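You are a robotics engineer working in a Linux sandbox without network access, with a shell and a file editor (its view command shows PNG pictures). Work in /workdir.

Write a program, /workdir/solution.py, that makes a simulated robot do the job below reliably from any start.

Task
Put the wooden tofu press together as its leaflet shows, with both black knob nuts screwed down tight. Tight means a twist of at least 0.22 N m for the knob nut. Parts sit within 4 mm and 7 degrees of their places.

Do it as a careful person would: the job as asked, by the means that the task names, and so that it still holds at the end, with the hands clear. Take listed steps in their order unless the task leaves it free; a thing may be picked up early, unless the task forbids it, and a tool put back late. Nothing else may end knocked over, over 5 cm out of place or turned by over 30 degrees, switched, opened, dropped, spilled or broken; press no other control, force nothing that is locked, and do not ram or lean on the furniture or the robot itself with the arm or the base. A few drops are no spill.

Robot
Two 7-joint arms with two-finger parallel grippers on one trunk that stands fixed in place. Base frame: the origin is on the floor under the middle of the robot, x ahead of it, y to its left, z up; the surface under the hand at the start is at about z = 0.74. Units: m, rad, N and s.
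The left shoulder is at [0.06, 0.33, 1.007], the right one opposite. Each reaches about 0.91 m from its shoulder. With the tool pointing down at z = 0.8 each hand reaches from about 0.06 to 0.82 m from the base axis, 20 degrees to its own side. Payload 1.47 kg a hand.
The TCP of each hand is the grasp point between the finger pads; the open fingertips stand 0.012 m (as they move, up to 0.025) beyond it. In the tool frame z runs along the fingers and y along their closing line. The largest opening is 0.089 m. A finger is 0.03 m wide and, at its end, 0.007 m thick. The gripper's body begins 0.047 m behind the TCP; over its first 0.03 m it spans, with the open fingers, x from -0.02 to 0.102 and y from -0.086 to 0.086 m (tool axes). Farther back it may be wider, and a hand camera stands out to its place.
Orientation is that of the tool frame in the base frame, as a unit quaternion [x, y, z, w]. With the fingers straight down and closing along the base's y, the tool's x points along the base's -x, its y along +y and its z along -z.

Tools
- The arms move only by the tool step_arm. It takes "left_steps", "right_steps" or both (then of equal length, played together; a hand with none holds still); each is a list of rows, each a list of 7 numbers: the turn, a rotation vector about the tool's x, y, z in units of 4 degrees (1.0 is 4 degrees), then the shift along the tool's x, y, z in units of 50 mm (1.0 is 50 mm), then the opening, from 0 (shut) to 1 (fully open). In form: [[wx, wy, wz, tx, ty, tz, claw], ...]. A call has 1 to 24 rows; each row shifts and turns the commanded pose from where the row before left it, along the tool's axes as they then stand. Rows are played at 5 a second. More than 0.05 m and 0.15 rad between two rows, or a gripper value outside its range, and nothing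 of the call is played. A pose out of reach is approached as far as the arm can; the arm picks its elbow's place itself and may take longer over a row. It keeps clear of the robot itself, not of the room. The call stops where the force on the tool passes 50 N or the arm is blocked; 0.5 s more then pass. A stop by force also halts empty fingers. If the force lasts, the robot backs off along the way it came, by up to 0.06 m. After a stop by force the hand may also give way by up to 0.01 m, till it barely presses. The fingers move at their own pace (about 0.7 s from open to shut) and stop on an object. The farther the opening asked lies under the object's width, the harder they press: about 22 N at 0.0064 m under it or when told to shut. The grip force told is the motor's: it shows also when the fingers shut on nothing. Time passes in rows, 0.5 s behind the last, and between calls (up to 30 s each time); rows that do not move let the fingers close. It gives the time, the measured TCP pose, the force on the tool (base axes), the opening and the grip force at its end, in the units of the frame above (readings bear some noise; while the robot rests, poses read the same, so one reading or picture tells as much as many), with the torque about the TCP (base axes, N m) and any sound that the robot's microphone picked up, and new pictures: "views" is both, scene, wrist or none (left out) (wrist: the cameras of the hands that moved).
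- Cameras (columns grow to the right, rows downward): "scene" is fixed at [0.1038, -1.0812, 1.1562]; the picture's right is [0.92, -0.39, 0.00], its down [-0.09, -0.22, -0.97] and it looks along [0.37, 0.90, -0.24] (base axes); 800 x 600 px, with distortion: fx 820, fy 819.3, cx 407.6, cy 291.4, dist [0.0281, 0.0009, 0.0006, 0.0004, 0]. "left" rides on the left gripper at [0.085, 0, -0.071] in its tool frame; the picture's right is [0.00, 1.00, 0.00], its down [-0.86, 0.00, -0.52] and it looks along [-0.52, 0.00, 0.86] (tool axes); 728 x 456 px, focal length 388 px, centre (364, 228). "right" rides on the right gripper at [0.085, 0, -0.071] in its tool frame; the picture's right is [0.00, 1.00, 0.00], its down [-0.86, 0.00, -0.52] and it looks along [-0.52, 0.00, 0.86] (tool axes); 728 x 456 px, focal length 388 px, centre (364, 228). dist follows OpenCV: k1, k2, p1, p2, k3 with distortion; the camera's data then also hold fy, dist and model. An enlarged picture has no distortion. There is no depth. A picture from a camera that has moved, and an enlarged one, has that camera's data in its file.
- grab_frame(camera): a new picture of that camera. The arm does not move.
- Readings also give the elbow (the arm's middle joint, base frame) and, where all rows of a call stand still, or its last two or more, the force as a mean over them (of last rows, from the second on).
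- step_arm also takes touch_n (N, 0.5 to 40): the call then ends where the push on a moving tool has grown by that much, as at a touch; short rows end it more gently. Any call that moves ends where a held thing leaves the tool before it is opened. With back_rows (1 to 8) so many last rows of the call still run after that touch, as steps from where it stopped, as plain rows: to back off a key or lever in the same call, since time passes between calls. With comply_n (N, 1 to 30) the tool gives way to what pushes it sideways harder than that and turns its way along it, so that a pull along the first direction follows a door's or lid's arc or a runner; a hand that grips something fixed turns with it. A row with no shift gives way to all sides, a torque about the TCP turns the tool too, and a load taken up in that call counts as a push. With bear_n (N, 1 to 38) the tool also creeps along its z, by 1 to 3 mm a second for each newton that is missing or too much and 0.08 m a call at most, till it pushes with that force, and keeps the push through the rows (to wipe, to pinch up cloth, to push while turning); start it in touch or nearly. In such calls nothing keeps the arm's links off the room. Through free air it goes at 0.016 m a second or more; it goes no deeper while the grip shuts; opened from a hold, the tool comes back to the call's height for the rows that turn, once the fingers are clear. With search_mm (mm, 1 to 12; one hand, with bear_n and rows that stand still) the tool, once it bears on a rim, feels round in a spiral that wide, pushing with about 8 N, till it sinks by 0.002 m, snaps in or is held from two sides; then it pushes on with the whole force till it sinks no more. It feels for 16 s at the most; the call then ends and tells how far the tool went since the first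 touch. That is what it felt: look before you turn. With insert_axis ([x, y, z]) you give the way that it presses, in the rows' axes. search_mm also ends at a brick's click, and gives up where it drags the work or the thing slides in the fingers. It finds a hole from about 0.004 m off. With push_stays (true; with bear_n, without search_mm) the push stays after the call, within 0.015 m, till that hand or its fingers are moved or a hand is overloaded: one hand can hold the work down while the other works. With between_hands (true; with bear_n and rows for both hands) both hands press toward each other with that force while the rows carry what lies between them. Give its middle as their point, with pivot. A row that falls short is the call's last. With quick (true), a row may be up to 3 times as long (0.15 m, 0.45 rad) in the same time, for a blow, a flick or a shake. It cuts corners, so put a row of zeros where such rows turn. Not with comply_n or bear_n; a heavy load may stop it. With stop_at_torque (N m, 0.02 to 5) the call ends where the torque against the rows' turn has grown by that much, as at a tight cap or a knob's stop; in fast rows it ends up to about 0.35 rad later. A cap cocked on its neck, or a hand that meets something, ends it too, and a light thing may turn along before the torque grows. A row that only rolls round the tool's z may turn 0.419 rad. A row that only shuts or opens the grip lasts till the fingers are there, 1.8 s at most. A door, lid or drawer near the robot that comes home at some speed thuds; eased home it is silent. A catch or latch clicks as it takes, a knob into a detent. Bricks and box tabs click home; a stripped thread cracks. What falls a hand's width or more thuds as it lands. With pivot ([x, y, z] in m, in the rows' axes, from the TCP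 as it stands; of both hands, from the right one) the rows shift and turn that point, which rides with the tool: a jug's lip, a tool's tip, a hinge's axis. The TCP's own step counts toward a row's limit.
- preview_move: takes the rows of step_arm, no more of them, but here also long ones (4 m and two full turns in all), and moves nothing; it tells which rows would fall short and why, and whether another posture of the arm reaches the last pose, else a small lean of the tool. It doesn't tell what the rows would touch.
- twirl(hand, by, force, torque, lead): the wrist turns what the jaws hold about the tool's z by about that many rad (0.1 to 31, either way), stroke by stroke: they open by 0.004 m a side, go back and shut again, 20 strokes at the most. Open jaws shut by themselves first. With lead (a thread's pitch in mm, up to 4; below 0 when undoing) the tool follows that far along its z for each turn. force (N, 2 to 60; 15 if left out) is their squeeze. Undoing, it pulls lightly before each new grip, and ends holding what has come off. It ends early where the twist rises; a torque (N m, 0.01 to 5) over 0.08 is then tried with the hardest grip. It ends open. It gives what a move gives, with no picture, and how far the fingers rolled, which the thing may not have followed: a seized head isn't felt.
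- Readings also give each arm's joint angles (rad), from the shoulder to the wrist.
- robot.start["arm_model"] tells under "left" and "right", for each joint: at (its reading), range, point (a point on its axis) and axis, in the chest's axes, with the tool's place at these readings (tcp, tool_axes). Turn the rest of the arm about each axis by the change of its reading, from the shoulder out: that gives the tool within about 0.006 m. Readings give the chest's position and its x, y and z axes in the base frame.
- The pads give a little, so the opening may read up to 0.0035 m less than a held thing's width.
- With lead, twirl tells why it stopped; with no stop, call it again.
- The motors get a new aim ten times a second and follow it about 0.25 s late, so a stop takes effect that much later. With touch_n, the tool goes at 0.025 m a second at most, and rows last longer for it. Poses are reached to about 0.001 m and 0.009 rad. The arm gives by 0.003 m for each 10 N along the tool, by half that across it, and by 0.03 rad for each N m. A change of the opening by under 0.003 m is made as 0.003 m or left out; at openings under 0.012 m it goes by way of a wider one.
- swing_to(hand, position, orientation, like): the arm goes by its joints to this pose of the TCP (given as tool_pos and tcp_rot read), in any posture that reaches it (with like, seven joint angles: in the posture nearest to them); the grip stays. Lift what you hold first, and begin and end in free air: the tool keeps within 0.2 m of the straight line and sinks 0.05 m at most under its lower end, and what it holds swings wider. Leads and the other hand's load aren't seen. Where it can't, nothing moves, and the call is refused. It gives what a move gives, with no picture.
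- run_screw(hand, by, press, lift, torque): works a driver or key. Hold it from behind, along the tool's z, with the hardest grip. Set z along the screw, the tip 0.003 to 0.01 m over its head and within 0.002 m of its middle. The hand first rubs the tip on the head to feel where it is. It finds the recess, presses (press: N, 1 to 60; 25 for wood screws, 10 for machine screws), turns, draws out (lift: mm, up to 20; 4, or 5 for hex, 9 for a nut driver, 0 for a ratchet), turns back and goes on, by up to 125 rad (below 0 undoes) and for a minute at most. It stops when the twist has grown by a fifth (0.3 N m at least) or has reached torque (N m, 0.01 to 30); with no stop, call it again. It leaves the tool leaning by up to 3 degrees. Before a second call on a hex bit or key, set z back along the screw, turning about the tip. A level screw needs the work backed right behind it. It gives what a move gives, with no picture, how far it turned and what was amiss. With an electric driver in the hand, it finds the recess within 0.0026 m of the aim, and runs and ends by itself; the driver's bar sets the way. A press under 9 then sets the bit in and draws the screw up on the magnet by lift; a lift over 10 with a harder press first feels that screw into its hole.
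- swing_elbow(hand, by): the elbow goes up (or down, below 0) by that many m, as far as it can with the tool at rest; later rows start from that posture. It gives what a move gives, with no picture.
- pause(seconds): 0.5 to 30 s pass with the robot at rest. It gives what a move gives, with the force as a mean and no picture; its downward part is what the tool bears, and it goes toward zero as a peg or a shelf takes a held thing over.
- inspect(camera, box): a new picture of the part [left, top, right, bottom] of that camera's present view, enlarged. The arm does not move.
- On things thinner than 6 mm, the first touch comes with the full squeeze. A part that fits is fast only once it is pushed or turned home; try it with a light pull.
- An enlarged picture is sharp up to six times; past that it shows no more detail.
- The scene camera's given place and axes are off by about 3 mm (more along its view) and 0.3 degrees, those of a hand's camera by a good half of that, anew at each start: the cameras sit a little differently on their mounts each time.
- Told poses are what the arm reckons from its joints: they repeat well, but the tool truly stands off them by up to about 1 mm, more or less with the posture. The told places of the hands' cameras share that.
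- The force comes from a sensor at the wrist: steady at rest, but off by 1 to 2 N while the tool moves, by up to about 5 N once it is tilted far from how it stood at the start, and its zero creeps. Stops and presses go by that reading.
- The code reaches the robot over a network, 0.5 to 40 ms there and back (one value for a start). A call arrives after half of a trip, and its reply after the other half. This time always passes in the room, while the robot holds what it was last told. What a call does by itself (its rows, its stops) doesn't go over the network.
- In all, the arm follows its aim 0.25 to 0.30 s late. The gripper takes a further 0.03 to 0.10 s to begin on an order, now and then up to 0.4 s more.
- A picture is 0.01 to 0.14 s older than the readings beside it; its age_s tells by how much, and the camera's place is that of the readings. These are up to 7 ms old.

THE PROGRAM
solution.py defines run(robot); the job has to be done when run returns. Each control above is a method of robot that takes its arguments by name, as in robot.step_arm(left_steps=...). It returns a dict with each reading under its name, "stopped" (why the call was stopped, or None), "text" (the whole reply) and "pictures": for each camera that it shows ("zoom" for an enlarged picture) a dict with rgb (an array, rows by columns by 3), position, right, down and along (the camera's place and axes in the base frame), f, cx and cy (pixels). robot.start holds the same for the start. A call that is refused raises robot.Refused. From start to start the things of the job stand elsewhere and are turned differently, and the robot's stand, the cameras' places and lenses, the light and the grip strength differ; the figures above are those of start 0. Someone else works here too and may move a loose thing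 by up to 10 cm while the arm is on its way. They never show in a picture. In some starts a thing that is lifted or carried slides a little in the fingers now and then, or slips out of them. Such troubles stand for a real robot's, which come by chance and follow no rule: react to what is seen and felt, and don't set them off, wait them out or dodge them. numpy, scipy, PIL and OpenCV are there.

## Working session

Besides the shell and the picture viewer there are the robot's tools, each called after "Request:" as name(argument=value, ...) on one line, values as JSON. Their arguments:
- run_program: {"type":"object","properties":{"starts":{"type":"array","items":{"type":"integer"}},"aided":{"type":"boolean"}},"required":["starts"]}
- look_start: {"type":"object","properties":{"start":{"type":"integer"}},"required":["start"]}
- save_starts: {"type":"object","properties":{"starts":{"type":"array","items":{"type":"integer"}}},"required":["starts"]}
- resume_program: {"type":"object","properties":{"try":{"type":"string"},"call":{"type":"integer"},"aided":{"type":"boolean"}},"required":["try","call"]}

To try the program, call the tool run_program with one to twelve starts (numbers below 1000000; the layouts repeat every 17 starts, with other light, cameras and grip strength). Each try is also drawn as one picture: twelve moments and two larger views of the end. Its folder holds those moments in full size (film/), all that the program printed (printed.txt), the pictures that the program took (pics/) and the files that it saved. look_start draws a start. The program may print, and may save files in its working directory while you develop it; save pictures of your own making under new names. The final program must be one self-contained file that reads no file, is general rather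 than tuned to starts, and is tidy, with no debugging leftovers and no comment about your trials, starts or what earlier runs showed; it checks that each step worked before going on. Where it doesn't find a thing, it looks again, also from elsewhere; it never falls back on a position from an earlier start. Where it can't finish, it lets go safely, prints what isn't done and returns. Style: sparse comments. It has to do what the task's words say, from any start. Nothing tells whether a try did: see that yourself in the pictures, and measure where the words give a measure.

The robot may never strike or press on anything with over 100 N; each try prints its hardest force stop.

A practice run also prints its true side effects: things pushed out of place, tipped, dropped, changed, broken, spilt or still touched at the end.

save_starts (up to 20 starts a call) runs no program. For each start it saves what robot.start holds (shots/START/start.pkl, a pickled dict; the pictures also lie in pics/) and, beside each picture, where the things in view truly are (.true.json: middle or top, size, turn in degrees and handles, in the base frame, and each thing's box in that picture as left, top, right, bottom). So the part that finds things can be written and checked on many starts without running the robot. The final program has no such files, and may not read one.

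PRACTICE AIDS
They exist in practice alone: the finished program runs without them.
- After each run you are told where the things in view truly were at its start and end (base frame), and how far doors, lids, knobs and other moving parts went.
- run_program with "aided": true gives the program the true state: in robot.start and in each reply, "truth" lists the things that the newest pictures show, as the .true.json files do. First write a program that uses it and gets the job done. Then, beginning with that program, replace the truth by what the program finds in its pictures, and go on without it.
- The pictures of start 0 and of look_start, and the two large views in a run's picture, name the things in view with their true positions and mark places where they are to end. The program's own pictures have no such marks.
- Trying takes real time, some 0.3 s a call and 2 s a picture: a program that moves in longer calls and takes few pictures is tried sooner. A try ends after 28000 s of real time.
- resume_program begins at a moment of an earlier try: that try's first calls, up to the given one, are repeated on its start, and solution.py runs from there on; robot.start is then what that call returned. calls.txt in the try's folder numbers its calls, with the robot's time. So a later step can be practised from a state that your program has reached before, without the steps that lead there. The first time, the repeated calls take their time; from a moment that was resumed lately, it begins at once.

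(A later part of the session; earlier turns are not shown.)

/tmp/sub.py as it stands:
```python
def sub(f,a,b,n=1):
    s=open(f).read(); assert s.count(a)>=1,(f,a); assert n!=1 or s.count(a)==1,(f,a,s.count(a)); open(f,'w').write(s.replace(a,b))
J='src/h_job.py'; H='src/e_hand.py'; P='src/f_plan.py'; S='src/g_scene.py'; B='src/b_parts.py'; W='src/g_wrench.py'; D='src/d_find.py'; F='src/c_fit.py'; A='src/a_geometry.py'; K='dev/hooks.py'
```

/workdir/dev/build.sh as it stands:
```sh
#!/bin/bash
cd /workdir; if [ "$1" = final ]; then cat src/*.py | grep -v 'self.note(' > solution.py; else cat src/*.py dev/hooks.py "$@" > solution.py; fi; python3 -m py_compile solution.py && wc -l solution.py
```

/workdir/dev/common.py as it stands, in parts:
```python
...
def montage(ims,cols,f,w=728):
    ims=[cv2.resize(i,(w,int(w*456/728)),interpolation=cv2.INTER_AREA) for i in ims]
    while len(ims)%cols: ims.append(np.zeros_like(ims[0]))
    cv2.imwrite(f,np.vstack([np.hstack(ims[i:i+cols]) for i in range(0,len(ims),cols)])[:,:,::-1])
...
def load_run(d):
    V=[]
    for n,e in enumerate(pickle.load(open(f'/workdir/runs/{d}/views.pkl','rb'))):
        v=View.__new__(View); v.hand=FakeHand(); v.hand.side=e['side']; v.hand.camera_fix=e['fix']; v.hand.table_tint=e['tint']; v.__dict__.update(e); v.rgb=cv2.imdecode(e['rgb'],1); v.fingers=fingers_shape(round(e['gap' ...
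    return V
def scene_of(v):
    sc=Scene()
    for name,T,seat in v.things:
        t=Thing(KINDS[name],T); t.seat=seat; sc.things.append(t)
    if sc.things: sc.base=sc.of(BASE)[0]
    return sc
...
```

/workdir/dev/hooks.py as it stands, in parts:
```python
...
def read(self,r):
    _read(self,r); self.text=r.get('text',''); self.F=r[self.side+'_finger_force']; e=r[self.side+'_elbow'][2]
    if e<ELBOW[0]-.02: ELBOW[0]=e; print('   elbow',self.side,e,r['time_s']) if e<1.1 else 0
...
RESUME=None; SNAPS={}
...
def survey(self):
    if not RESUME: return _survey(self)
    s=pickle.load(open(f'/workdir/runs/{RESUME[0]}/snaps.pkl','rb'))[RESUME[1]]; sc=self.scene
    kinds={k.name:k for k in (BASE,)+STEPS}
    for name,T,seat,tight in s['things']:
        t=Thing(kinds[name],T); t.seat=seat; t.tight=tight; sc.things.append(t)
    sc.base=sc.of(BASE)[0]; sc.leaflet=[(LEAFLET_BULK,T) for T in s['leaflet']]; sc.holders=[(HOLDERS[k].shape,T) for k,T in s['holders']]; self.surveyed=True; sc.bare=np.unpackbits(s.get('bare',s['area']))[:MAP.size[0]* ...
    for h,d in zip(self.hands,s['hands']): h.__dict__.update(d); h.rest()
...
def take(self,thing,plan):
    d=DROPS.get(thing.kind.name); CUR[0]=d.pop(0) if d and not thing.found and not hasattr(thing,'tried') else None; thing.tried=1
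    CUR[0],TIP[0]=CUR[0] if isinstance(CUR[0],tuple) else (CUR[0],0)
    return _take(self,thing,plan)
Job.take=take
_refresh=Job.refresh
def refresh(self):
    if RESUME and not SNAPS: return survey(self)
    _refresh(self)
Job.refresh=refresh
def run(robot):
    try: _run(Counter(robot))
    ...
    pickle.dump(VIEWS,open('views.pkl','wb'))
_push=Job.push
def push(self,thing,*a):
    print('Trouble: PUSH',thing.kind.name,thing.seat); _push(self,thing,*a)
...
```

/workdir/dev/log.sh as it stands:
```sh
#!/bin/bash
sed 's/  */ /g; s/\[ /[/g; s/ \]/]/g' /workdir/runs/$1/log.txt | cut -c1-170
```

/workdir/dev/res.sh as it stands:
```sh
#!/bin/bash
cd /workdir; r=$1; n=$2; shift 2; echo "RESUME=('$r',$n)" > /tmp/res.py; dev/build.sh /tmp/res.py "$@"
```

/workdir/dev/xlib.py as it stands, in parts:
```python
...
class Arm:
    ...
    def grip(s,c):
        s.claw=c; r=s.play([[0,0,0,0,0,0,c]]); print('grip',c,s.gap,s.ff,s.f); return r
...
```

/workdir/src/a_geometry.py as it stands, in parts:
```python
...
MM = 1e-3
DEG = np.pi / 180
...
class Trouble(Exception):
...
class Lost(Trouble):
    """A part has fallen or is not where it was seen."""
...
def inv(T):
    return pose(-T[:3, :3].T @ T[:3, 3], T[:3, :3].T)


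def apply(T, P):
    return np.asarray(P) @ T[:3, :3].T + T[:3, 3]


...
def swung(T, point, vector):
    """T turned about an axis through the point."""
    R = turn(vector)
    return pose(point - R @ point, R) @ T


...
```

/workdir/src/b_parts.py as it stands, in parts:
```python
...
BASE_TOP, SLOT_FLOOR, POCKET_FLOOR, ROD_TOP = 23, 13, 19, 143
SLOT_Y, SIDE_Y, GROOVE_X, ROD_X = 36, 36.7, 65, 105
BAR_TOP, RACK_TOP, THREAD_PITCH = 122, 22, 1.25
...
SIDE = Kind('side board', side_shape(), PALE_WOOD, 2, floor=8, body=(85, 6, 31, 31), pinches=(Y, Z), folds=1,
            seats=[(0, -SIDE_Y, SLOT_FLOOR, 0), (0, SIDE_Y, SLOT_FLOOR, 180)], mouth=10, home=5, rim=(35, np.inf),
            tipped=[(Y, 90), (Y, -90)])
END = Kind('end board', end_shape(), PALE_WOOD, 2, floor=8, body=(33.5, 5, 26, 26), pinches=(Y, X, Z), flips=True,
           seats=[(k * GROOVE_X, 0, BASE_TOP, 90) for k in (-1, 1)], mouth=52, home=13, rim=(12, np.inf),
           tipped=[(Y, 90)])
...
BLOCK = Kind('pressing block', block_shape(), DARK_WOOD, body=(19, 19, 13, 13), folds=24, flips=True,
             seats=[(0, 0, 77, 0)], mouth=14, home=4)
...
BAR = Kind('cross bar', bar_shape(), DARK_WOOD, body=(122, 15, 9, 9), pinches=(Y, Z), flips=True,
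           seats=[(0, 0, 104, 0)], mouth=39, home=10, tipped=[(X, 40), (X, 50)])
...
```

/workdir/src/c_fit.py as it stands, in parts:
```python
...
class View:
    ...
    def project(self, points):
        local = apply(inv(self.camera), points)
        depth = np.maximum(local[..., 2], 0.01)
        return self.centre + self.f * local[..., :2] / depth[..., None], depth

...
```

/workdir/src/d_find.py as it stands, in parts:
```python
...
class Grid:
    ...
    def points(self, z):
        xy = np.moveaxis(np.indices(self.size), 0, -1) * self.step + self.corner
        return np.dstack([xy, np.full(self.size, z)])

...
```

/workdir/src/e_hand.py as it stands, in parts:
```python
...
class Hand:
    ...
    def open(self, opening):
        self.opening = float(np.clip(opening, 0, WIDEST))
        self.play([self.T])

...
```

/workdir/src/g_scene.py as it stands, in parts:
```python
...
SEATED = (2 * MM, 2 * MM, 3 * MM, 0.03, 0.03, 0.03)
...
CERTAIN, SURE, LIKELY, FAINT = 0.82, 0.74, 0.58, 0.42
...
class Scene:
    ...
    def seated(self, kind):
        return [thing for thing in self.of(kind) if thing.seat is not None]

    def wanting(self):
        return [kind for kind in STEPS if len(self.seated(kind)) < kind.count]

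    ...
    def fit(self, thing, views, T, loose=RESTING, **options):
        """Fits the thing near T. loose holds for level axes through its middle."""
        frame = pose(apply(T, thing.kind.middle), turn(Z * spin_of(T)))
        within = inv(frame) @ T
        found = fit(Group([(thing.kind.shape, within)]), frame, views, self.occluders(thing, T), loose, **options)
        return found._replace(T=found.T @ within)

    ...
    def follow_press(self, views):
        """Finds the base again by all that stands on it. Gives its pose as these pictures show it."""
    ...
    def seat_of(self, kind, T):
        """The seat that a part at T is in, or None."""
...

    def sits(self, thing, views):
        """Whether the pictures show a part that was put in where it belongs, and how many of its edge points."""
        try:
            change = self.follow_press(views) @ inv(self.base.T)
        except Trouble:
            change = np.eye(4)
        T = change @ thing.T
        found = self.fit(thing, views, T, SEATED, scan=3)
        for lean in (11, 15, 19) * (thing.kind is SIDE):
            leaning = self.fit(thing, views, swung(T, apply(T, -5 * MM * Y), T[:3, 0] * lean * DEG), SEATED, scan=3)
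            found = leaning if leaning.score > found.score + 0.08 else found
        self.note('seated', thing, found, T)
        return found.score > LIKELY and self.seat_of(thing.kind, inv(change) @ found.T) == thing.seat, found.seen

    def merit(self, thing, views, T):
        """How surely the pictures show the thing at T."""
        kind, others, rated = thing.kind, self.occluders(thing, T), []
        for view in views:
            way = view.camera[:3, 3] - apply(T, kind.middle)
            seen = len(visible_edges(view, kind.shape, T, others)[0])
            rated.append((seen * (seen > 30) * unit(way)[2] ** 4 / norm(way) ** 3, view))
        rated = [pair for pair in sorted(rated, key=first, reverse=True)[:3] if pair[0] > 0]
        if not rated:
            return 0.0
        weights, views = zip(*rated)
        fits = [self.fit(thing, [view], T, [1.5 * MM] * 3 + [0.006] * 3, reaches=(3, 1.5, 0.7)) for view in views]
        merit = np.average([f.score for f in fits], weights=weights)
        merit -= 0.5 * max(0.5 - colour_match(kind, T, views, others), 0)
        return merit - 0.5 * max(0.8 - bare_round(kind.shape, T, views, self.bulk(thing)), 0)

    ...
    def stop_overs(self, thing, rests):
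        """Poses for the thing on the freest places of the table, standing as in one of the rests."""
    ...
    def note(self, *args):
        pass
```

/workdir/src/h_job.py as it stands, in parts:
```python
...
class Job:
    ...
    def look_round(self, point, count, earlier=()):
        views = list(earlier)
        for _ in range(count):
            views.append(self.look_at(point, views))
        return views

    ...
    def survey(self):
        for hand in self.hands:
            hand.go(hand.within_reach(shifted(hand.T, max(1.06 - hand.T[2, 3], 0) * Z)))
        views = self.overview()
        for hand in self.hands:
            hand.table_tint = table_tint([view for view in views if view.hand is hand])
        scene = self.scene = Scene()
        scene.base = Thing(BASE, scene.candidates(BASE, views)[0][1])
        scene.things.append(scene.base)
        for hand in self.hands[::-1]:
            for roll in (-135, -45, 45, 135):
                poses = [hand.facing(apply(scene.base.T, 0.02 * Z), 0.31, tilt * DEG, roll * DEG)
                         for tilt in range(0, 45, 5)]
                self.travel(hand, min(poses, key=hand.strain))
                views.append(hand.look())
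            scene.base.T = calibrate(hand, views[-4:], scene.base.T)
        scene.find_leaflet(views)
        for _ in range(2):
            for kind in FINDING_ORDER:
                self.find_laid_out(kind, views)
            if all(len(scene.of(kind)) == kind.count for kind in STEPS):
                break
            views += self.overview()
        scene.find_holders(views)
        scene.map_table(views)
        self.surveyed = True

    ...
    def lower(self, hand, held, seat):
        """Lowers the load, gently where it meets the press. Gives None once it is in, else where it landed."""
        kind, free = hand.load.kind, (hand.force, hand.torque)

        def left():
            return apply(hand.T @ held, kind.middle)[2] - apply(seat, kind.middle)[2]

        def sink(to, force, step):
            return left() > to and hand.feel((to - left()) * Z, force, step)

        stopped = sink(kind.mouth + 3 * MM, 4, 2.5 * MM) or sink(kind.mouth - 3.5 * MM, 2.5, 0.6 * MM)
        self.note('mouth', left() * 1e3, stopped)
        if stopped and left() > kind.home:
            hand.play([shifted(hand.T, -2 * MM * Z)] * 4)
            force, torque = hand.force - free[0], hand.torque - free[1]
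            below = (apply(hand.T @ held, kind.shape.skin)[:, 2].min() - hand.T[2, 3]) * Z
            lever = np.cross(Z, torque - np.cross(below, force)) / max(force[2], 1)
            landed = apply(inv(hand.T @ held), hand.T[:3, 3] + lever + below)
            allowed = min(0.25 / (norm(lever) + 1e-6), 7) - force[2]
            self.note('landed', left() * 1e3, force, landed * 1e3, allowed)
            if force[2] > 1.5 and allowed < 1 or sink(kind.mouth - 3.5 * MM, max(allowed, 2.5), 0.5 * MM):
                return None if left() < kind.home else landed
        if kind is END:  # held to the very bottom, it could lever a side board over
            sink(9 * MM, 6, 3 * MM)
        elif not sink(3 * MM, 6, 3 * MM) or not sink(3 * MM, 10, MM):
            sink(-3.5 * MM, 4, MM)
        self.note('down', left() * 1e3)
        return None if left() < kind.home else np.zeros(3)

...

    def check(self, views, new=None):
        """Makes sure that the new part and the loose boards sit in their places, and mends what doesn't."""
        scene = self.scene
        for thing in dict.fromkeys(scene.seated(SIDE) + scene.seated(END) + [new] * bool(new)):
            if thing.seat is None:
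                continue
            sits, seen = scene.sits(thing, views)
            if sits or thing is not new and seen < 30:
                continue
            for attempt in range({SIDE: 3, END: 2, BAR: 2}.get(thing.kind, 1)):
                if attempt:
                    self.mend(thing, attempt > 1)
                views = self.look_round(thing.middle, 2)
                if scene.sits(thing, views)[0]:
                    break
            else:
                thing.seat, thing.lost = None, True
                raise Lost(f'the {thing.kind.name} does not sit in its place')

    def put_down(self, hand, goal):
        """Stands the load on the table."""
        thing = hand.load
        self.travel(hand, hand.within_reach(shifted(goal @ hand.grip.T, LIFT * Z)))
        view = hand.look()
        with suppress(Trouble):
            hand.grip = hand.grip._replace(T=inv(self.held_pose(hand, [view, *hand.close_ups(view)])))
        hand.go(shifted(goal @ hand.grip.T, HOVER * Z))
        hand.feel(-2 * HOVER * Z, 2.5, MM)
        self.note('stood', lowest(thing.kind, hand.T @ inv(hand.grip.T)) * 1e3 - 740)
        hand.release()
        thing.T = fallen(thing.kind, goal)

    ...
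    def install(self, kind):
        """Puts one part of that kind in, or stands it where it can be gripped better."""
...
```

Request:
resume_program(try="032_start4", call=238)

```text
start 4: the program ran to its end; ended at 739 s after 171 calls; force stops 0; side effects: none; picture: runs/041_start4/film.png
truly, at the start (base frame, m): tofu press base middle [0.671, 0.068, 0.811], turned -87.0 degrees; ribbed drain board middle [0.803, 0.355, 0.749], turned -62.0 degrees; grooved side board middle [0.602, 0.316, 0.779], turned -83.0 degrees; end board middle [0.561, 0.26, 0.774], turned -83.0 degrees; grooved side board middle [0.649, 0.322, 0.779], turned -83.0 degrees; end board middle [0.548, 0.36, 0.774], turned -83.0 degrees; pressing lid middle [0.508, -0.265, 0.767], turned -177.0 degrees; round pressing block middle [0.59, -0.145, 0.753], turned 90.0 degrees; stop sleeve middle [0.712, -0.179, 0.79], turned 86.0 degrees; stop sleeve middle [0.708, -0.243, 0.79], turned 86.0 degrees; cross bar middle [0.47, 0.012, 0.749], turned -98.0 degrees; knob nut middle [0.644, -0.313, 0.749], turned 162.0 degrees; knob nut middle [0.555, 0.099, 0.749], turned 154.0 degrees; green drying rack middle [0.602, 0.316, 0.751], turned -83.0 degrees; baked mooncake middle [0.527, -0.395, 0.761], turned -100.0 degrees; cooling board middle [0.572, -0.395, 0.745], turned -90.0 degrees
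truly, at the end (base frame, m): tofu press base middle [0.67, 0.068, 0.811], turned -86.0 degrees; ribbed drain board middle [0.67, 0.068, 0.768], turned -86.0 degrees; grooved side board middle [0.629, 0.066, 0.785], turned 94.0 degrees; end board middle [0.546, -0.066, 0.766], turned -120.0 degrees; grooved side board middle [0.706, 0.071, 0.785], turned -86.0 degrees; end board middle [0.503, -0.167, 0.766], turned 90.0 degrees; pressing lid middle [0.508, -0.265, 0.767], turned -177.0 degrees; round pressing block middle [0.59, -0.145, 0.753], turned 90.0 degrees; stop sleeve middle [0.712, -0.179, 0.79], turned 86.0 degrees; stop sleeve middle [0.708, -0.243, 0.79], turned 86.0 degrees; cross bar middle [0.47, 0.012, 0.749], turned -98.0 degrees; knob nut middle [0.644, -0.313, 0.749], turned 162.0 degrees; knob nut middle [0.555, 0.099, 0.749], turned 154.0 degrees; silver divider middle [0.567, 0.585, 0.784], turned -90.0 degrees; red gift box left front ear middle [0.452, -0.557, 0.741], turned to -0.0 degrees (shut 90.0, open 0.0); silver divider middle [0.602, 0.585, 0.784], turned -90.0 degrees
truly, parts that move: red gift box left front ear turns from 90 (shut) to 0 (open) degrees: -0 at the start, -0 to -0 on the way, -0 at the end; red gift box front wall turns from 90 (shut) to 0 (open) degrees: 0 at the start, 0 to 0 on the way, 0 at the end; red gift box left outer wall turns from 90 (shut) to 0 (open) degrees: -0 at the start, -0 to -0 on the way, -0 at the end
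Trouble: PUSH side board 1
Trouble: PUSH side board 1
Trouble: the side board does not sit in its place
Trouble: PUSH side board 1
Trouble: the fingers did not close on the end board
Not done: 1 lid to put in, 1 pressing block to put in, 2 sleeve to put in, 1 cross bar to
```

```bash
cd /workdir; dev/log.sh 041_start4
```

```text
 b 0.67 0.64 479
 IN side1 v0 0.86 n368 [-0.3 -9.7 1.2] [19.1 -0.1 0.1] b 0.61 0.75 788
 IN side1 v2 0.77 n670 [-0.5 -9.3 1.6] [20.6 0. 0.]
Trouble: PUSH side board 1 b 0.78 0.82 808
 IN side1 v4 0.87 n563 [-0.6 -6.4 1.3] [11.4 0. -0.]
 refined v5 end board 0.89 [-0.9 -0.75 0.] gap 0.01 F22.6
 v6 0.87 0.87 0.87 0.87 [0.2 -0.1 -0.5 -0.2] s -1.4
 refined v7 end board 0.9 [0.32 -0.08 0.23] gap 0.01 F23.2
 v8 0.89 0.90 0.67 0.90 [0.9 -0.1 0.5 -0.1] s -1.1
Trouble: PUSH side board 1 b 0.78 0.82 837
 IN side1 v10 0.89 n627 [-0.6 -6.2 1.2] [11.4 0. 0.]
Trouble: the side board does not sit in its place b 0.7 0.67 385
 IN side0 v11 0.93 n222 [-0. -0.7 0.8] [-0.3 0.2 -0.5] b 0.7 0.66 376
 IN side1 v11 0.91 n160 [-0.6 -5.7 0.6] [11.8 0. -0.6] b 0.73 0.82 745
 IN side1 v13 0.93 n401 [-0.7 -4.7 1.5] [15.3 -0.1 -0.2]
Trouble: PUSH side board 1 b 0.71 0.91 558
 IN side1 v15 0.95 n399 [-0.6 -4.8 1.4] [15.3 -0. -0.2]
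 refined v16 end board 0.23 [3.45 -2.4 4.04]
Trouble: the fingers did not close on the end board
Not done: 1 lid to put in, 1 pressing block to put in, 2 sleeve to put in, 1 cross bar to put in, 2 knob nut to put in, 2 knob nut to tighten
```

```bash
cd /workdir; cat > dev/y.py <<'EOF'
exec(open('/workdir/dev/common.py').read())
V=load_run('032_start4'); W=load_run('041_start4')
def crop(v,p,w=130):
    u=v.project(p)[0].astype(int); h=w*456//728
    x0=np.clip(u[0]-w,0,728-2*w); y0=np.clip(u[1]-h,0,456-2*h)
    im=v.rgb[y0:y0+2*h,x0:x0+2*w].astype(float); im=(255*(im/255)**.6).astype(np.uint8)
    return cv2.resize(im,(728,456),interpolation=cv2.INTER_CUBIC)
ims=[V[18].rgb,V[22].rgb]
for v,p in ((V[18],(70,-36,20)),(V[22],(-75,-36,20)),(W[9],(-75,36,20)),(W[10],(70,36,20))):
    ims.append(crop(v,apply(scene_of(v).base.T,np.array(p)*MM)))
montage(ims,2,'/workdir/dev/m.png',800)
EOF
python3 dev/y.py
```

```text
(no output)
```

View /workdir/dev/m.png

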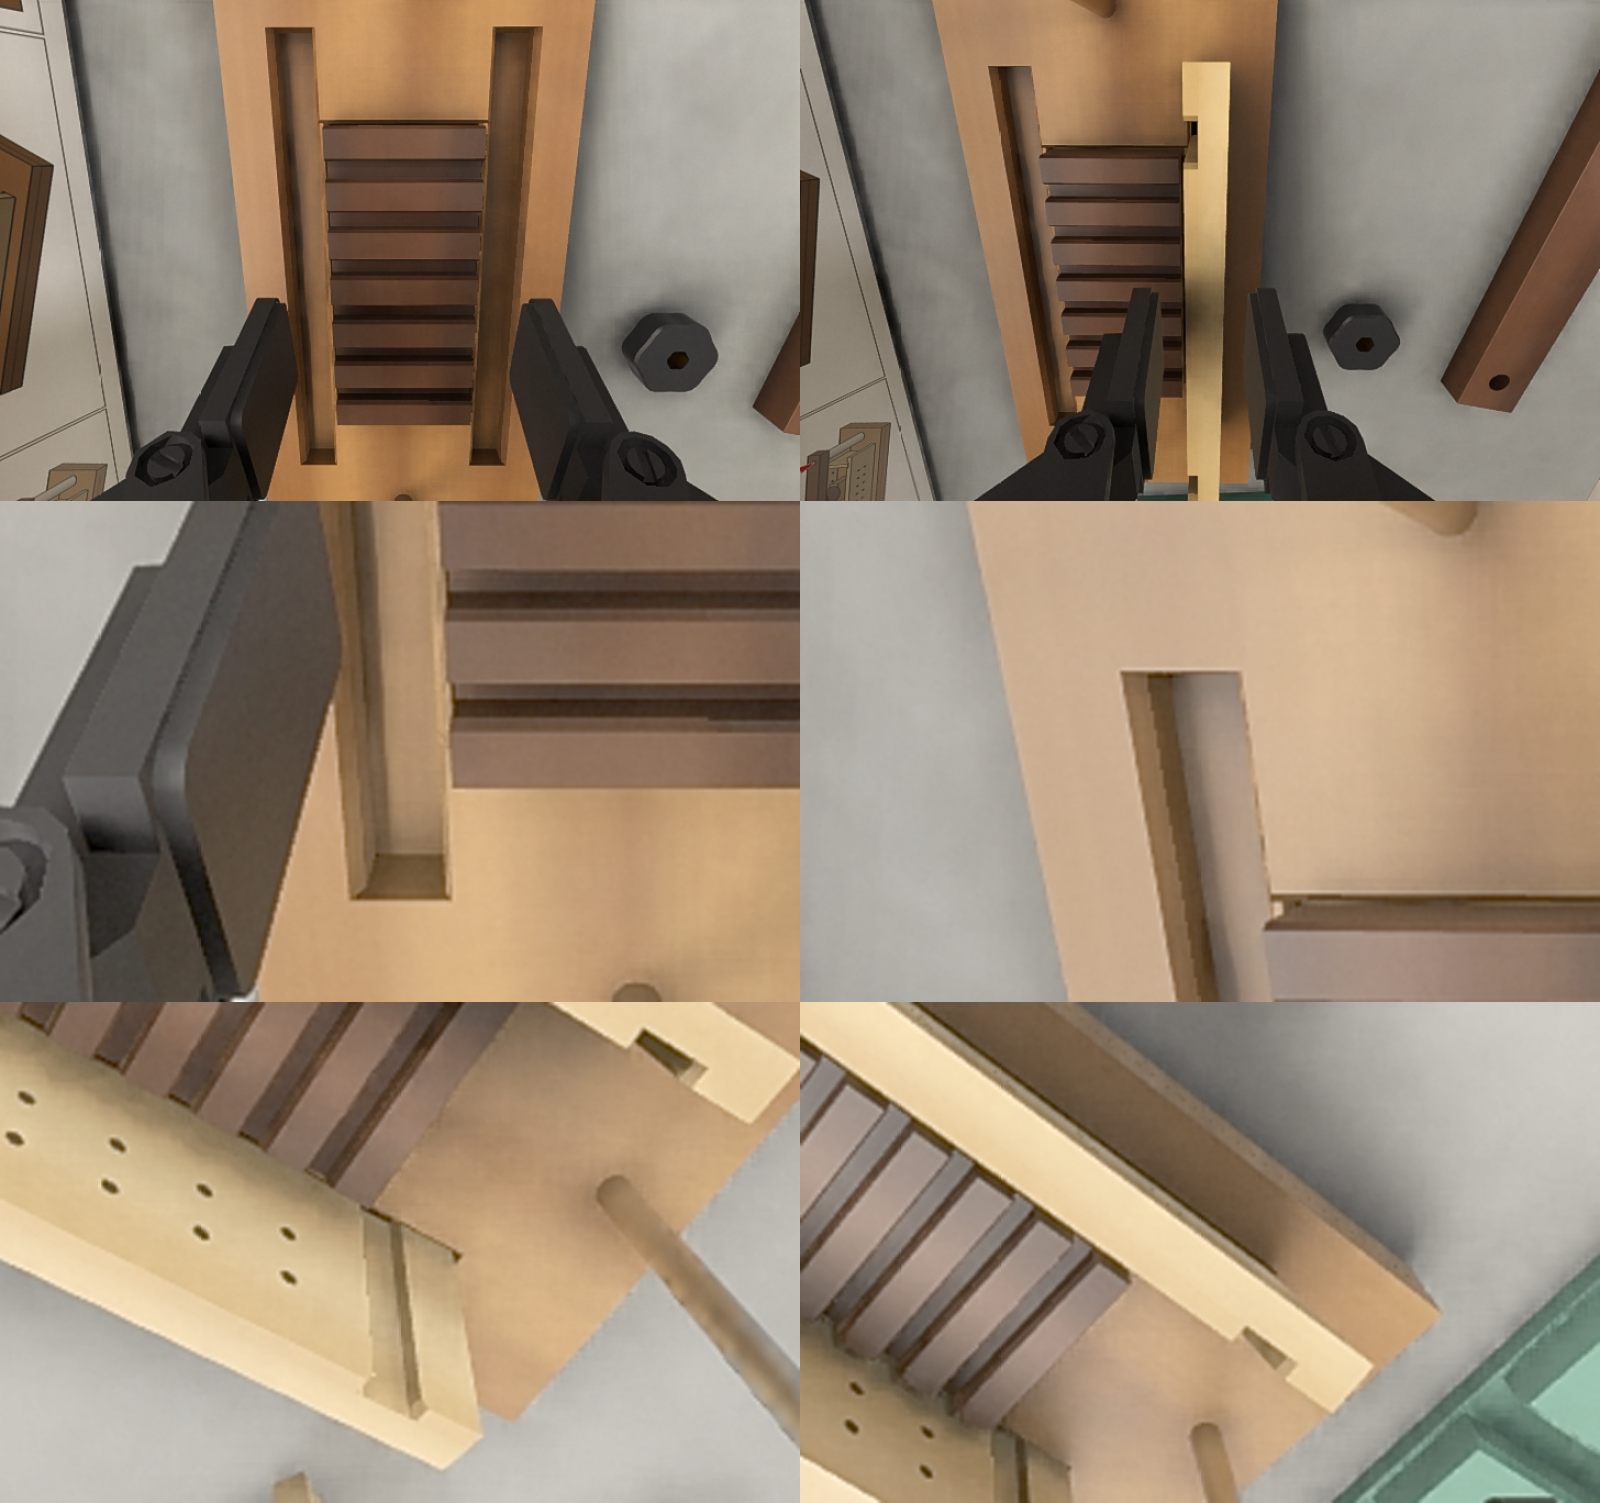

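```bash
cd /workdir; for r in 025_start8 025_start0 025_start1 025_start2 025_start3 025_start5 032_start3; do echo == $r; dev/log.sh $r | awk '/^PLAN end/{p=1} /^PLAN lid/{p=0} p' | grep -v "refined\|^@" | sed 's/ b 0\.[0-9]* 0\.[0-9]* [0-9]*//g' | cut -c1-130 | grep "PLAN\|mouth\|landed\|IN\|retry"; done
```

```text
== 025_start8
PLAN end board [627.61 346.55 774.] 0 left cost 4.1 tilt 25 lean 0 tip [0. 0. 13.]
 v30 0.86 0.83 0.86 3 [1.1 -0.2 0.6 0.4] b 0.86 419 m 2.2 b 0.87 370 m 0.9 mouth 49.4 down 5.5
 IN v32 b0.85 0.93 n172 [-0.4 0.6 -2.1] [0.8 0.3 -0.2]
PLAN end board [604.78 248.89 774.] 1 left cost 4.7 tilt 25 lean 0 tip [0. 0. 13.]
 v35 0.86 0.87 0.68 3 [-1. 0. -0.5 -0.2] b 0.92 147 m 0.18 mouth 49.0 down 2.0
 IN v36 b0.92 0.90 n150 [0.6 0.9 -1.9] [0.1 0.5 -0.1]
== 025_start0
PLAN end board [647.43 236.88 774.] 1 left cost 4.3 tilt 30 lean 0 tip [6. 0. 18.]
 v26 0.95 0.92 0.94 3 [-1.3 -0.2 -0.9 1.] b 0.87 357 m 1.5 mouth 48.9 down 0.4
 IN v27 b0.79 0.87 n164 [0.5 0.5 -1.7] [0. 0. 0.]
PLAN end board [613.72 331.32 774.] 0 left cost 5.5 tilt 35 lean 0 tip [6. 0. 13.]
 v30 0.87 0.88 0.87 3 [-1. -0.1 -3.6 3.] b 0.89 333 m 0.94 mouth 48.4 down 1.0
 IN v31 b0.83 0.89 n155 [0.7 0.7 -0.6] [-0.1 -0.1 -0.5]
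== 025_start1
PLAN end board [650.21 292.12 774.] 0 left cost 4.1 tilt 25 lean 0 tip [0. 0. 13.]
 v26 0.94 0.94 0.94 3 [0.3 -0.1 -1.8 -0.8] b 0.89 373 m 0.68 mouth 49.7 down -0.2
 IN v27 b0.87 0.95 n167 [0.1 0.6 -1.2] [0.7 0.7 0.3]
PLAN end board [648.38 190.45 774.] 1 left cost 4.3 tilt 30 lean 0 tip [-6. 0. 34.]
 v30 0.93 0.94 0.93 3 [0.2 -0.1 -1. 0.9] b 0.88 389 m 0.83 mouth 48.9 down 8.3
 IN v31 b0.88 0.92 n215 [-0.4 0.2 1.1] [-1.4 0.3 -0.2]
== 025_start2
PLAN end board [623.92 250.91 774.] 0 left cost 4.1 tilt 25 lean 0 tip [0. 0. 39.]
 v32 0.85 0.88 0.85 3 [0.1 -0.1 -0.3 -1.3] b 0.86 428 m 0.71 mouth 49.3 down 2.0
 IN v33 b0.85 0.90 n165 [-0.5 0.8 0.8] [-0.2 -0. 0.7]
PLAN end board [621.63 351.06 774.] 1 left cost 5.3 tilt 30 lean 0 tip [0. 0. 42.]
 v36 0.83 0.82 0.82 3 [-1.4 -0.1 0.9 0.3] b 0.85 360 m 0.67 mouth 48.1 down 1.6
 IN v37 b0.84 0.94 n161 [-0. 0.7 3.6] [-0.3 -0.1 0.4]
== 025_start3
== 025_start5
PLAN end board [596.29 293.54 774.] 0 left cost 4.1 tilt 25 lean 0 tip [0. 0. 39.]
 v33 0.87 0.87 0.87 3 [-0.9 -0. -1.8 -0.7] b 0.84 414 m 0.93 mouth 48.4 down 2.7
 IN v34 b0.79 0.94 n167 [-0.1 0.4 3.] [0.3 0.5 -0.5]
PLAN end board [600.32 393.91 774.] 1 left cost 5.3 tilt 30 lean 0 tip [0. 0. 42.]
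== 032_start3
PLAN end board [556.2 312.88 774.] 0 left cost 4.1 tilt 25 lean 0 tip [0. 0. 39.]
 v38 0.89 0.90 0.90 3 [0.2 -0. -1. 0.3] m 1.5 m 0.39 mouth 49.5 down 3.0
 IN v40 0.89 n159 [-0.6 0. 3.9] [0.1 -0.4 0.1]
PLAN end board [549.83 411.51 774.] 1 left cost 4.1 tilt 25 lean 0 tip [0. 0. 39.]
PLAN end board [548.38 413.92 775.] 1 left cost 5.5 tilt 35 lean 0 tip [-6. 0. 39.]
 v51 0.89 0.87 0.88 3 [-1.3 -0.1 -1.2 2.2] m 0.3 mouth 48.8 down 1.6
 IN v52 0.91 n163 [-0.2 -0.6 4.9] [0.8 0.1 -0.1]
```

```bash
cd /workdir; cat > /tmp/e1.py <<'EOF'
exec(open('/tmp/sub.py').read())
s=open(J).read()
a=s.index("    def push(self"); b=s.index("    def put_down(")
s=s[:a]+'''    def check(self, views, new=None):
        """Makes sure that the new part and the loose boards sit in their places."""
        scene = self.scene
        for thing in dict.fromkeys([new] * bool(new) + scene.seated(SIDE) + scene.seated(END)):
            sits, found = scene.sits(thing, views)
            if not sits and (thing is new or found.seen > 30):
                views = self.look_round(thing.middle, 2)
                sits, found = scene.sits(thing, views)
                if not sits:
                    leans = thing.kind is SIDE and found.score > LIKELY
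                    thing.seat, thing.T, thing.found, thing.lost = None, found.T, leans, not leans
                    raise Lost(f'the {thing.kind.name} does not sit in its place')

    def take_out(self, thing):
        """Stands a part that is in the way of an earlier one on the table."""
        plan = self.plan(thing, thing.T, [self.scene.stop_overs(thing, [np.eye(4)]), [thing.T]], np.inf)
        if not plan or self.scene.seated(BAR):
            raise Trouble(f'the {thing.kind.name} does not come out again')
        self.take(thing, plan)
        self.put_down(plan.hand, plan.goal)

'''+s[b:]
open(J,'w').write(s)
sub(J,"""        scene = self.scene
        twins = [about""","""        scene = self.scene
        for end in scene.seated(END) * (kind is SIDE):
            self.take_out(end)
        twins = [about""")
sub(J,"sink(9 * MM, 6, 3 * MM)","sink(15 * MM, 6, 3 * MM)")
sub(J,"""        if kind is END:  # held to the very bottom, it could lever a side board over""","""        if kind is END:  # it slides the last bit by itself: held to the bottom, it could lever a side board over""")
sub(B,"mouth=52, home=13,","mouth=52, home=22,")
sub(B,"36, 36.7, 65","36, 36.4, 65")
sub(S,"""where it belongs, and how many of its edge points.\"\"\"""","""where it belongs, and its fit. A side board may lean.\"\"\"""")
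sub(S,"""        return found.score > LIKELY and self.seat_of(thing.kind, inv(change) @ found.T) == thing.seat, found.seen
""","""        found = found._replace(T=inv(change) @ found.T)
        return found.score > LIKELY and self.seat_of(thing.kind, found.T) == thing.seat, found
""")
s=open(K).read(); open(K,'w').write(s[:s.index('_push=Job.push')])
EOF
python3 /tmp/e1.py; cat > /tmp/c.py <<'EOF'
def assemble(self):
    self.check(self.look_round(apply(self.scene.base.T,.04*Z),1))
    while self.scene.wanting()[0] is not BLOCK: self.install(self.scene.wanting()[0])
Job.assemble=assemble
ATTEMPTS=3
EOF
dev/res.sh 032_start4 238 /tmp/c.py; grep -n "if RESUME and not SNAPS" dev/hooks.py; sed -i 's/    if RESUME and not SNAPS: return survey(self)\n//' dev/hooks.py; python3 - <<'EOF'
exec(open('/tmp/sub.py').read())
import os; os.chdir('/workdir')
sub(K,"""_refresh=Job.refresh
def refresh(self):
    if RESUME and not SNAPS: return survey(self)
    _refresh(self)
Job.refresh=refresh
""","")
EOF
dev/res.sh 032_start4 238 /tmp/c.py
```

```text
2169 solution.py
119:    if RESUME and not SNAPS: return survey(self)
2164 solution.py
```

Request:
resume_program(try="032_start4", call=238)

```text
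start 4: the program ran to its end; ended at 1052 s after 379 calls; force stops 0; side effects: none; picture: runs/042_start4/film.png
truly, at the start (base frame, m): tofu press base middle [0.671, 0.068, 0.811], turned -87.0 degrees; ribbed drain board middle [0.803, 0.355, 0.749], turned -62.0 degrees; grooved side board middle [0.602, 0.316, 0.779], turned -83.0 degrees; end board middle [0.561, 0.26, 0.774], turned -83.0 degrees; grooved side board middle [0.649, 0.322, 0.779], turned -83.0 degrees; end board middle [0.548, 0.36, 0.774], turned -83.0 degrees; pressing lid middle [0.508, -0.265, 0.767], turned -177.0 degrees; round pressing block middle [0.59, -0.145, 0.753], turned 90.0 degrees; stop sleeve middle [0.712, -0.179, 0.79], turned 86.0 degrees; stop sleeve middle [0.708, -0.243, 0.79], turned 86.0 degrees; cross bar middle [0.47, 0.012, 0.749], turned -98.0 degrees; knob nut middle [0.644, -0.313, 0.749], turned 162.0 degrees; knob nut middle [0.555, 0.099, 0.749], turned 154.0 degrees; green drying rack middle [0.602, 0.316, 0.751], turned -83.0 degrees; baked mooncake middle [0.527, -0.395, 0.761], turned -100.0 degrees; cooling board middle [0.572, -0.395, 0.745], turned -90.0 degrees
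truly, at the end (base frame, m): tofu press base middle [0.67, 0.068, 0.811], turned -86.0 degrees; grooved side board middle [0.634, 0.065, 0.785], turned 94.0 degrees; end board middle [0.675, 0.003, 0.79], turned 3.0 degrees; grooved side board middle [0.706, 0.07, 0.785], turned -86.0 degrees; end board middle [0.666, 0.132, 0.79], turned 3.0 degrees; pressing lid middle [0.671, 0.068, 0.804], turned -86.0 degrees; round pressing block middle [0.59, -0.145, 0.753], turned 90.0 degrees; stop sleeve middle [0.712, -0.179, 0.79], turned 86.0 degrees; stop sleeve middle [0.708, -0.243, 0.79], turned 86.0 degrees; cross bar middle [0.47, 0.012, 0.749], turned -98.0 degrees; knob nut middle [0.644, -0.313, 0.749], turned 162.0 degrees; knob nut middle [0.555, 0.099, 0.749], turned 154.0 degrees; silver divider middle [0.567, 0.585, 0.784], turned -90.0 degrees; red gift box left front ear middle [0.452, -0.557, 0.741], turned to -0.0 degrees (shut 90.0, open 0.0); red gift box front wall middle [0.451, -0.67, 0.741], turned to 0.0 degrees (shut 90.0, open 0.0); silver divider middle [0.602, 0.585, 0.784], turned -90.0 degrees
truly, parts that move: red gift box left front ear turns from 90 (shut) to 0 (open) degrees: -0 at the start, -0 to -0 on the way, -0 at the end; red gift box front wall turns from 90 (shut) to 0 (open) degrees: 0 at the start, 0 to 0 on the way, 0 at the end; red gift box left outer wall turns from 90 (shut) to 0 (open) degrees: -0 at the start, -0 to -0 on the way, -0 at the end
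solution.py:2086: RuntimeWarning: invalid value encountered in arccos
  print('PLAN',thing.kind.name,thing.middle*1e3,k,p and f"{p.hand.side} cost {p.cost:.1f} tilt {np.arccos(-(p.start@p.grip.T)[2,2])/DEG:.0f} lean {p.lean/DEG:.0f} tip {apply(p.grip.T,finger_tip(p.grip.width)*Z)*1e3}")
Trouble: the side board does not sit in its place
Trouble: the lid slipped out of the fingers
Not done: 1 pressing block to put in, 2 sleeve to put in, 1 cross bar to put in, 2 knob nu
```

```bash
cd /workdir; dev/log.sh 042_start4
```

```text
 b 0.68 0.68 424
 IN side1 v0 0.86 n369 [-0.3 -9.8 1.2] [19.1 0. -0.] b 0.55 0.8 824
 IN side1 v2 0.75 n668 [-0.6 -9.4 1.5] [20.7 0. -0.]
Trouble: the side board does not sit in its place b 0.74 0.72 1074
 refined v7 sleeve 0.82 [0.72 -0.15 0.]
 doubt sleeve 0.8
 refined v8 sleeve 0.84 [1.17 0.01 0.]
 doubt sleeve 0.8 h 0.81 h 0.87 b 0.71 0.65 405
 IN side0 v9 0.98 n324 [0.3 -2.4 1.] [-1.5 -0.2 -0.1] b 0.7 0.64 409
 IN end 0 v9 0.88 n208 [-1.1 -1.5 3.7] [0.7 -0.9 -0.5] b 0.71 0.64 406
 IN end 1 v9 0.49 n213 [0.5 -0.8 3.3] [0.1 -0.4 -3.4] b 0.75 0.7 714
 IN end 1 v11 0.59 n426 [-0.8 0.2 3.5] [-0.3 -0.2 1.9] b 0.71 0.62 403 b 0.72 0.63 414 b 0.71 0.62 403
 IN end 1 v12 0.38 n211 [0.8 -0.3 1.6] [-0.7 -0.7 -0.5] b 0.75 0.7 707
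 IN end 1 v14 0.63 n425 [-0.9 0.3 2.7] [-0.5 -0.5 2.2]
@329
 refined v15 end board 0.85 [-1.99 -0.97 -0.43] gap 0.01 F23.2
 v16 0.83 0.83 0.83 0.83 [0.1 -0.1 0.2 0.4] s -0.97
 refined v17 end board 0.82 [-0.34 -0.45 0.16] gap 0.01 F22.6
 v18 0.67 0.68 0.69 0.85 [13.2 -0. 10.6 -19.6] s 4.6
PLAN side board [623.73 65.47 785.49] 1 left cost 2.0 tilt 23 lean 0 tip [14. 0. 38.]
 refined v19 side board 0.95 [0.32 -0.49 -0.03] gap 0.012 F23.3
 v20 0.94 0.94 0.93 0.94 [-0.7 0.2 -0.2 0.8] b 0.92 0.94 128 m 13
 v21 0.95 0.95 0.95 0.95 [-0.8 0.3 -0.1 0.9] b 0.92 0.89 115 m 0.76 mouth 6.3 down 0.7 b 0.93 0.91 192 b 0.93 0.93 190
@404
PLAN end board [544. -66. 766.] 0 right cost 4.1 tilt 25 lean 0 tip [0. 0. 39.]
 refined v23 end board 0.86 [0.47 0.05 0.28] gap 0.01 F22.8
 v24 0.86 0.85 0.88 0.88 [0.4 -0. -0.8 -0.7] b 0.92 0.85 393 m 14
 v25 0.85 0.85 0.85 0.85 [0.1 -0.1 -1. 0.1] b 0.92 0.87 366 m 0.5 mouth 48.6 down 14.8 b 0.94 0.86 361 b 0.94 0.87 362 b 0.94 0.86 375
@437
PLAN end board [548. 24. 766.] 1 left cost 4.3 tilt 30 lean 0 tip [-6. 0. 34.]
 refined v27 end board 0.94 [-1.4 0.22 0.17] gap 0.01 F22.8
 v28 0.90 0.91 0.90 0.91 [-1.6 -0.1 -4.2 2.2] b 0.94 0.84 363 m 11
 v29 0.88 0.90 0.90 0.90 [-2.7 -0.1 -3.4 3.4] b 0.95 0.88 399 m 0.86 mouth 49.3 down 14.2 b 0.95 0.85 281 b 0.94 0.85 282 b 0.94 0.86 282 b 0.94 0.85 281
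@469
PLAN lid [507.66 -265.52 765.] 0 right cost 1.8 tilt 10 lean 0 tip [0. 0. 16.]
 refined v31 lid 0.87 [0.19 0.39 -0.14] gap 0.048 F23.5
Trouble: the lid slipped out of the fingers b 0.83 0.85 730
 refined v36 sleeve 0.84 [0.85 -0.14 0.]
 doubt sleeve 0.8 h 0.79 h 0.74
 spots lid (0.7, 478.0, -194.0, 769.0) (0.74, 481.0, -193.0, 765.0) (0.4, 489.0, -152.0, 760.0)
 located v39 lid 0.96 (array([481., -192., 765.]), array([0., 0., 1.])) b 0.83 0.68 501 b 0.82 0.7 501 b 0.86 0.86 665 b 0.86 0.87 663 b 0.86 0.86 663 b 0.83 0.71 477 b 0
@574
PLAN lid [480.65 -192.15 765.] 0 left cost 1.5 tilt nan lean 0 tip [0. 0. 16.]
 refined v46 lid 0.9 [1.57 -0.68 -0.14] gap 0.048 F22.7
 v47 0.73 0.73 0.65 0.73 [-0.8 -0.5 -1.3 0.2] b 0.91 0.9 364 m 13
 v48 0.77 0.76 0.67 0.77 [-0. -0. 0.5 -0.1] b 0.9 0.9 363 m 1.4 mouth 34.7 down 1.3 b 0.93 0.9 326
 IN lid0 v49 0.83 n159 [0.4 -0.1 -0.5] [-1.3 -0.7 0.3] b 0.94 0.9 326 b 0.94 0.9 326 b 0.93 0.9 326 b 0.94 0.91 326
Not done: 1 pressing block to put in, 2 sleeve to put in, 1 cross bar to put in, 2 knob nut to put in, 2 knob nut to tighten
```

```bash
cd /workdir; cat > /tmp/e1.py <<'EOF'
exec(open('/tmp/sub.py').read())
s=open(J).read()
a=s.index("    def check(self"); b=s.index("    def take_out(")
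s=s[:a]+'''    def check(self, views, new=None):
        """Makes sure that the new part and the loose boards sit in their places."""
        scene = self.scene
        things = dict.fromkeys([new] * bool(new) + scene.seated(SIDE) + scene.seated(END))
        for thing in [thing for thing, found in scene.misplaced(things, views) if thing is new or found.seen > 30]:
            for _, found in scene.misplaced([thing], self.look_round(thing.middle, 2)):
                leans = thing.kind is SIDE and found.score > LIKELY
                thing.seat, thing.T, thing.found, thing.lost = None, found.T, leans, not leans
                raise Lost(f'the {thing.kind.name} does not sit in its place')

'''+s[b:]
open(J,'w').write(s)
s=open(S).read()
a=s.index("    def sits(self"); b=s.index("    def merit(")
s=s[:a]+'''    def misplaced(self, things, views):
        """Those of the things that the pictures don't show in their seats, with their fits. A side board may lean."""
        try:
            change = self.follow_press(views) @ inv(self.base.T)
        except Trouble:
            change = np.eye(4)
        for thing in things:
            T = change @ thing.T
            found = self.fit(thing, views, T, SEATED, scan=3)
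            for lean in (11, 15, 19) * (thing.kind is SIDE):
                leaning = self.fit(thing, views, swung(T, apply(T, -5 * MM * Y), T[:3, 0] * lean * DEG), SEATED, scan=3)
                found = leaning if leaning.score > found.score + 0.08 else found
            self.note('seated', thing, found, T)
            if found.score < LIKELY or self.seat_of(thing.kind, inv(change) @ found.T) != thing.seat:
                yield thing, found._replace(T=inv(change) @ found.T)

'''+s[b:]
open(S,'w').write(s)
sub(K,"np.arccos(-(p.start@p.grip.T)[2,2])","np.arccos(min(1,-(p.start@p.grip.T)[2,2]))")
EOF
python3 /tmp/e1.py; dev/build.sh
```

```text
2156 solution.py
```

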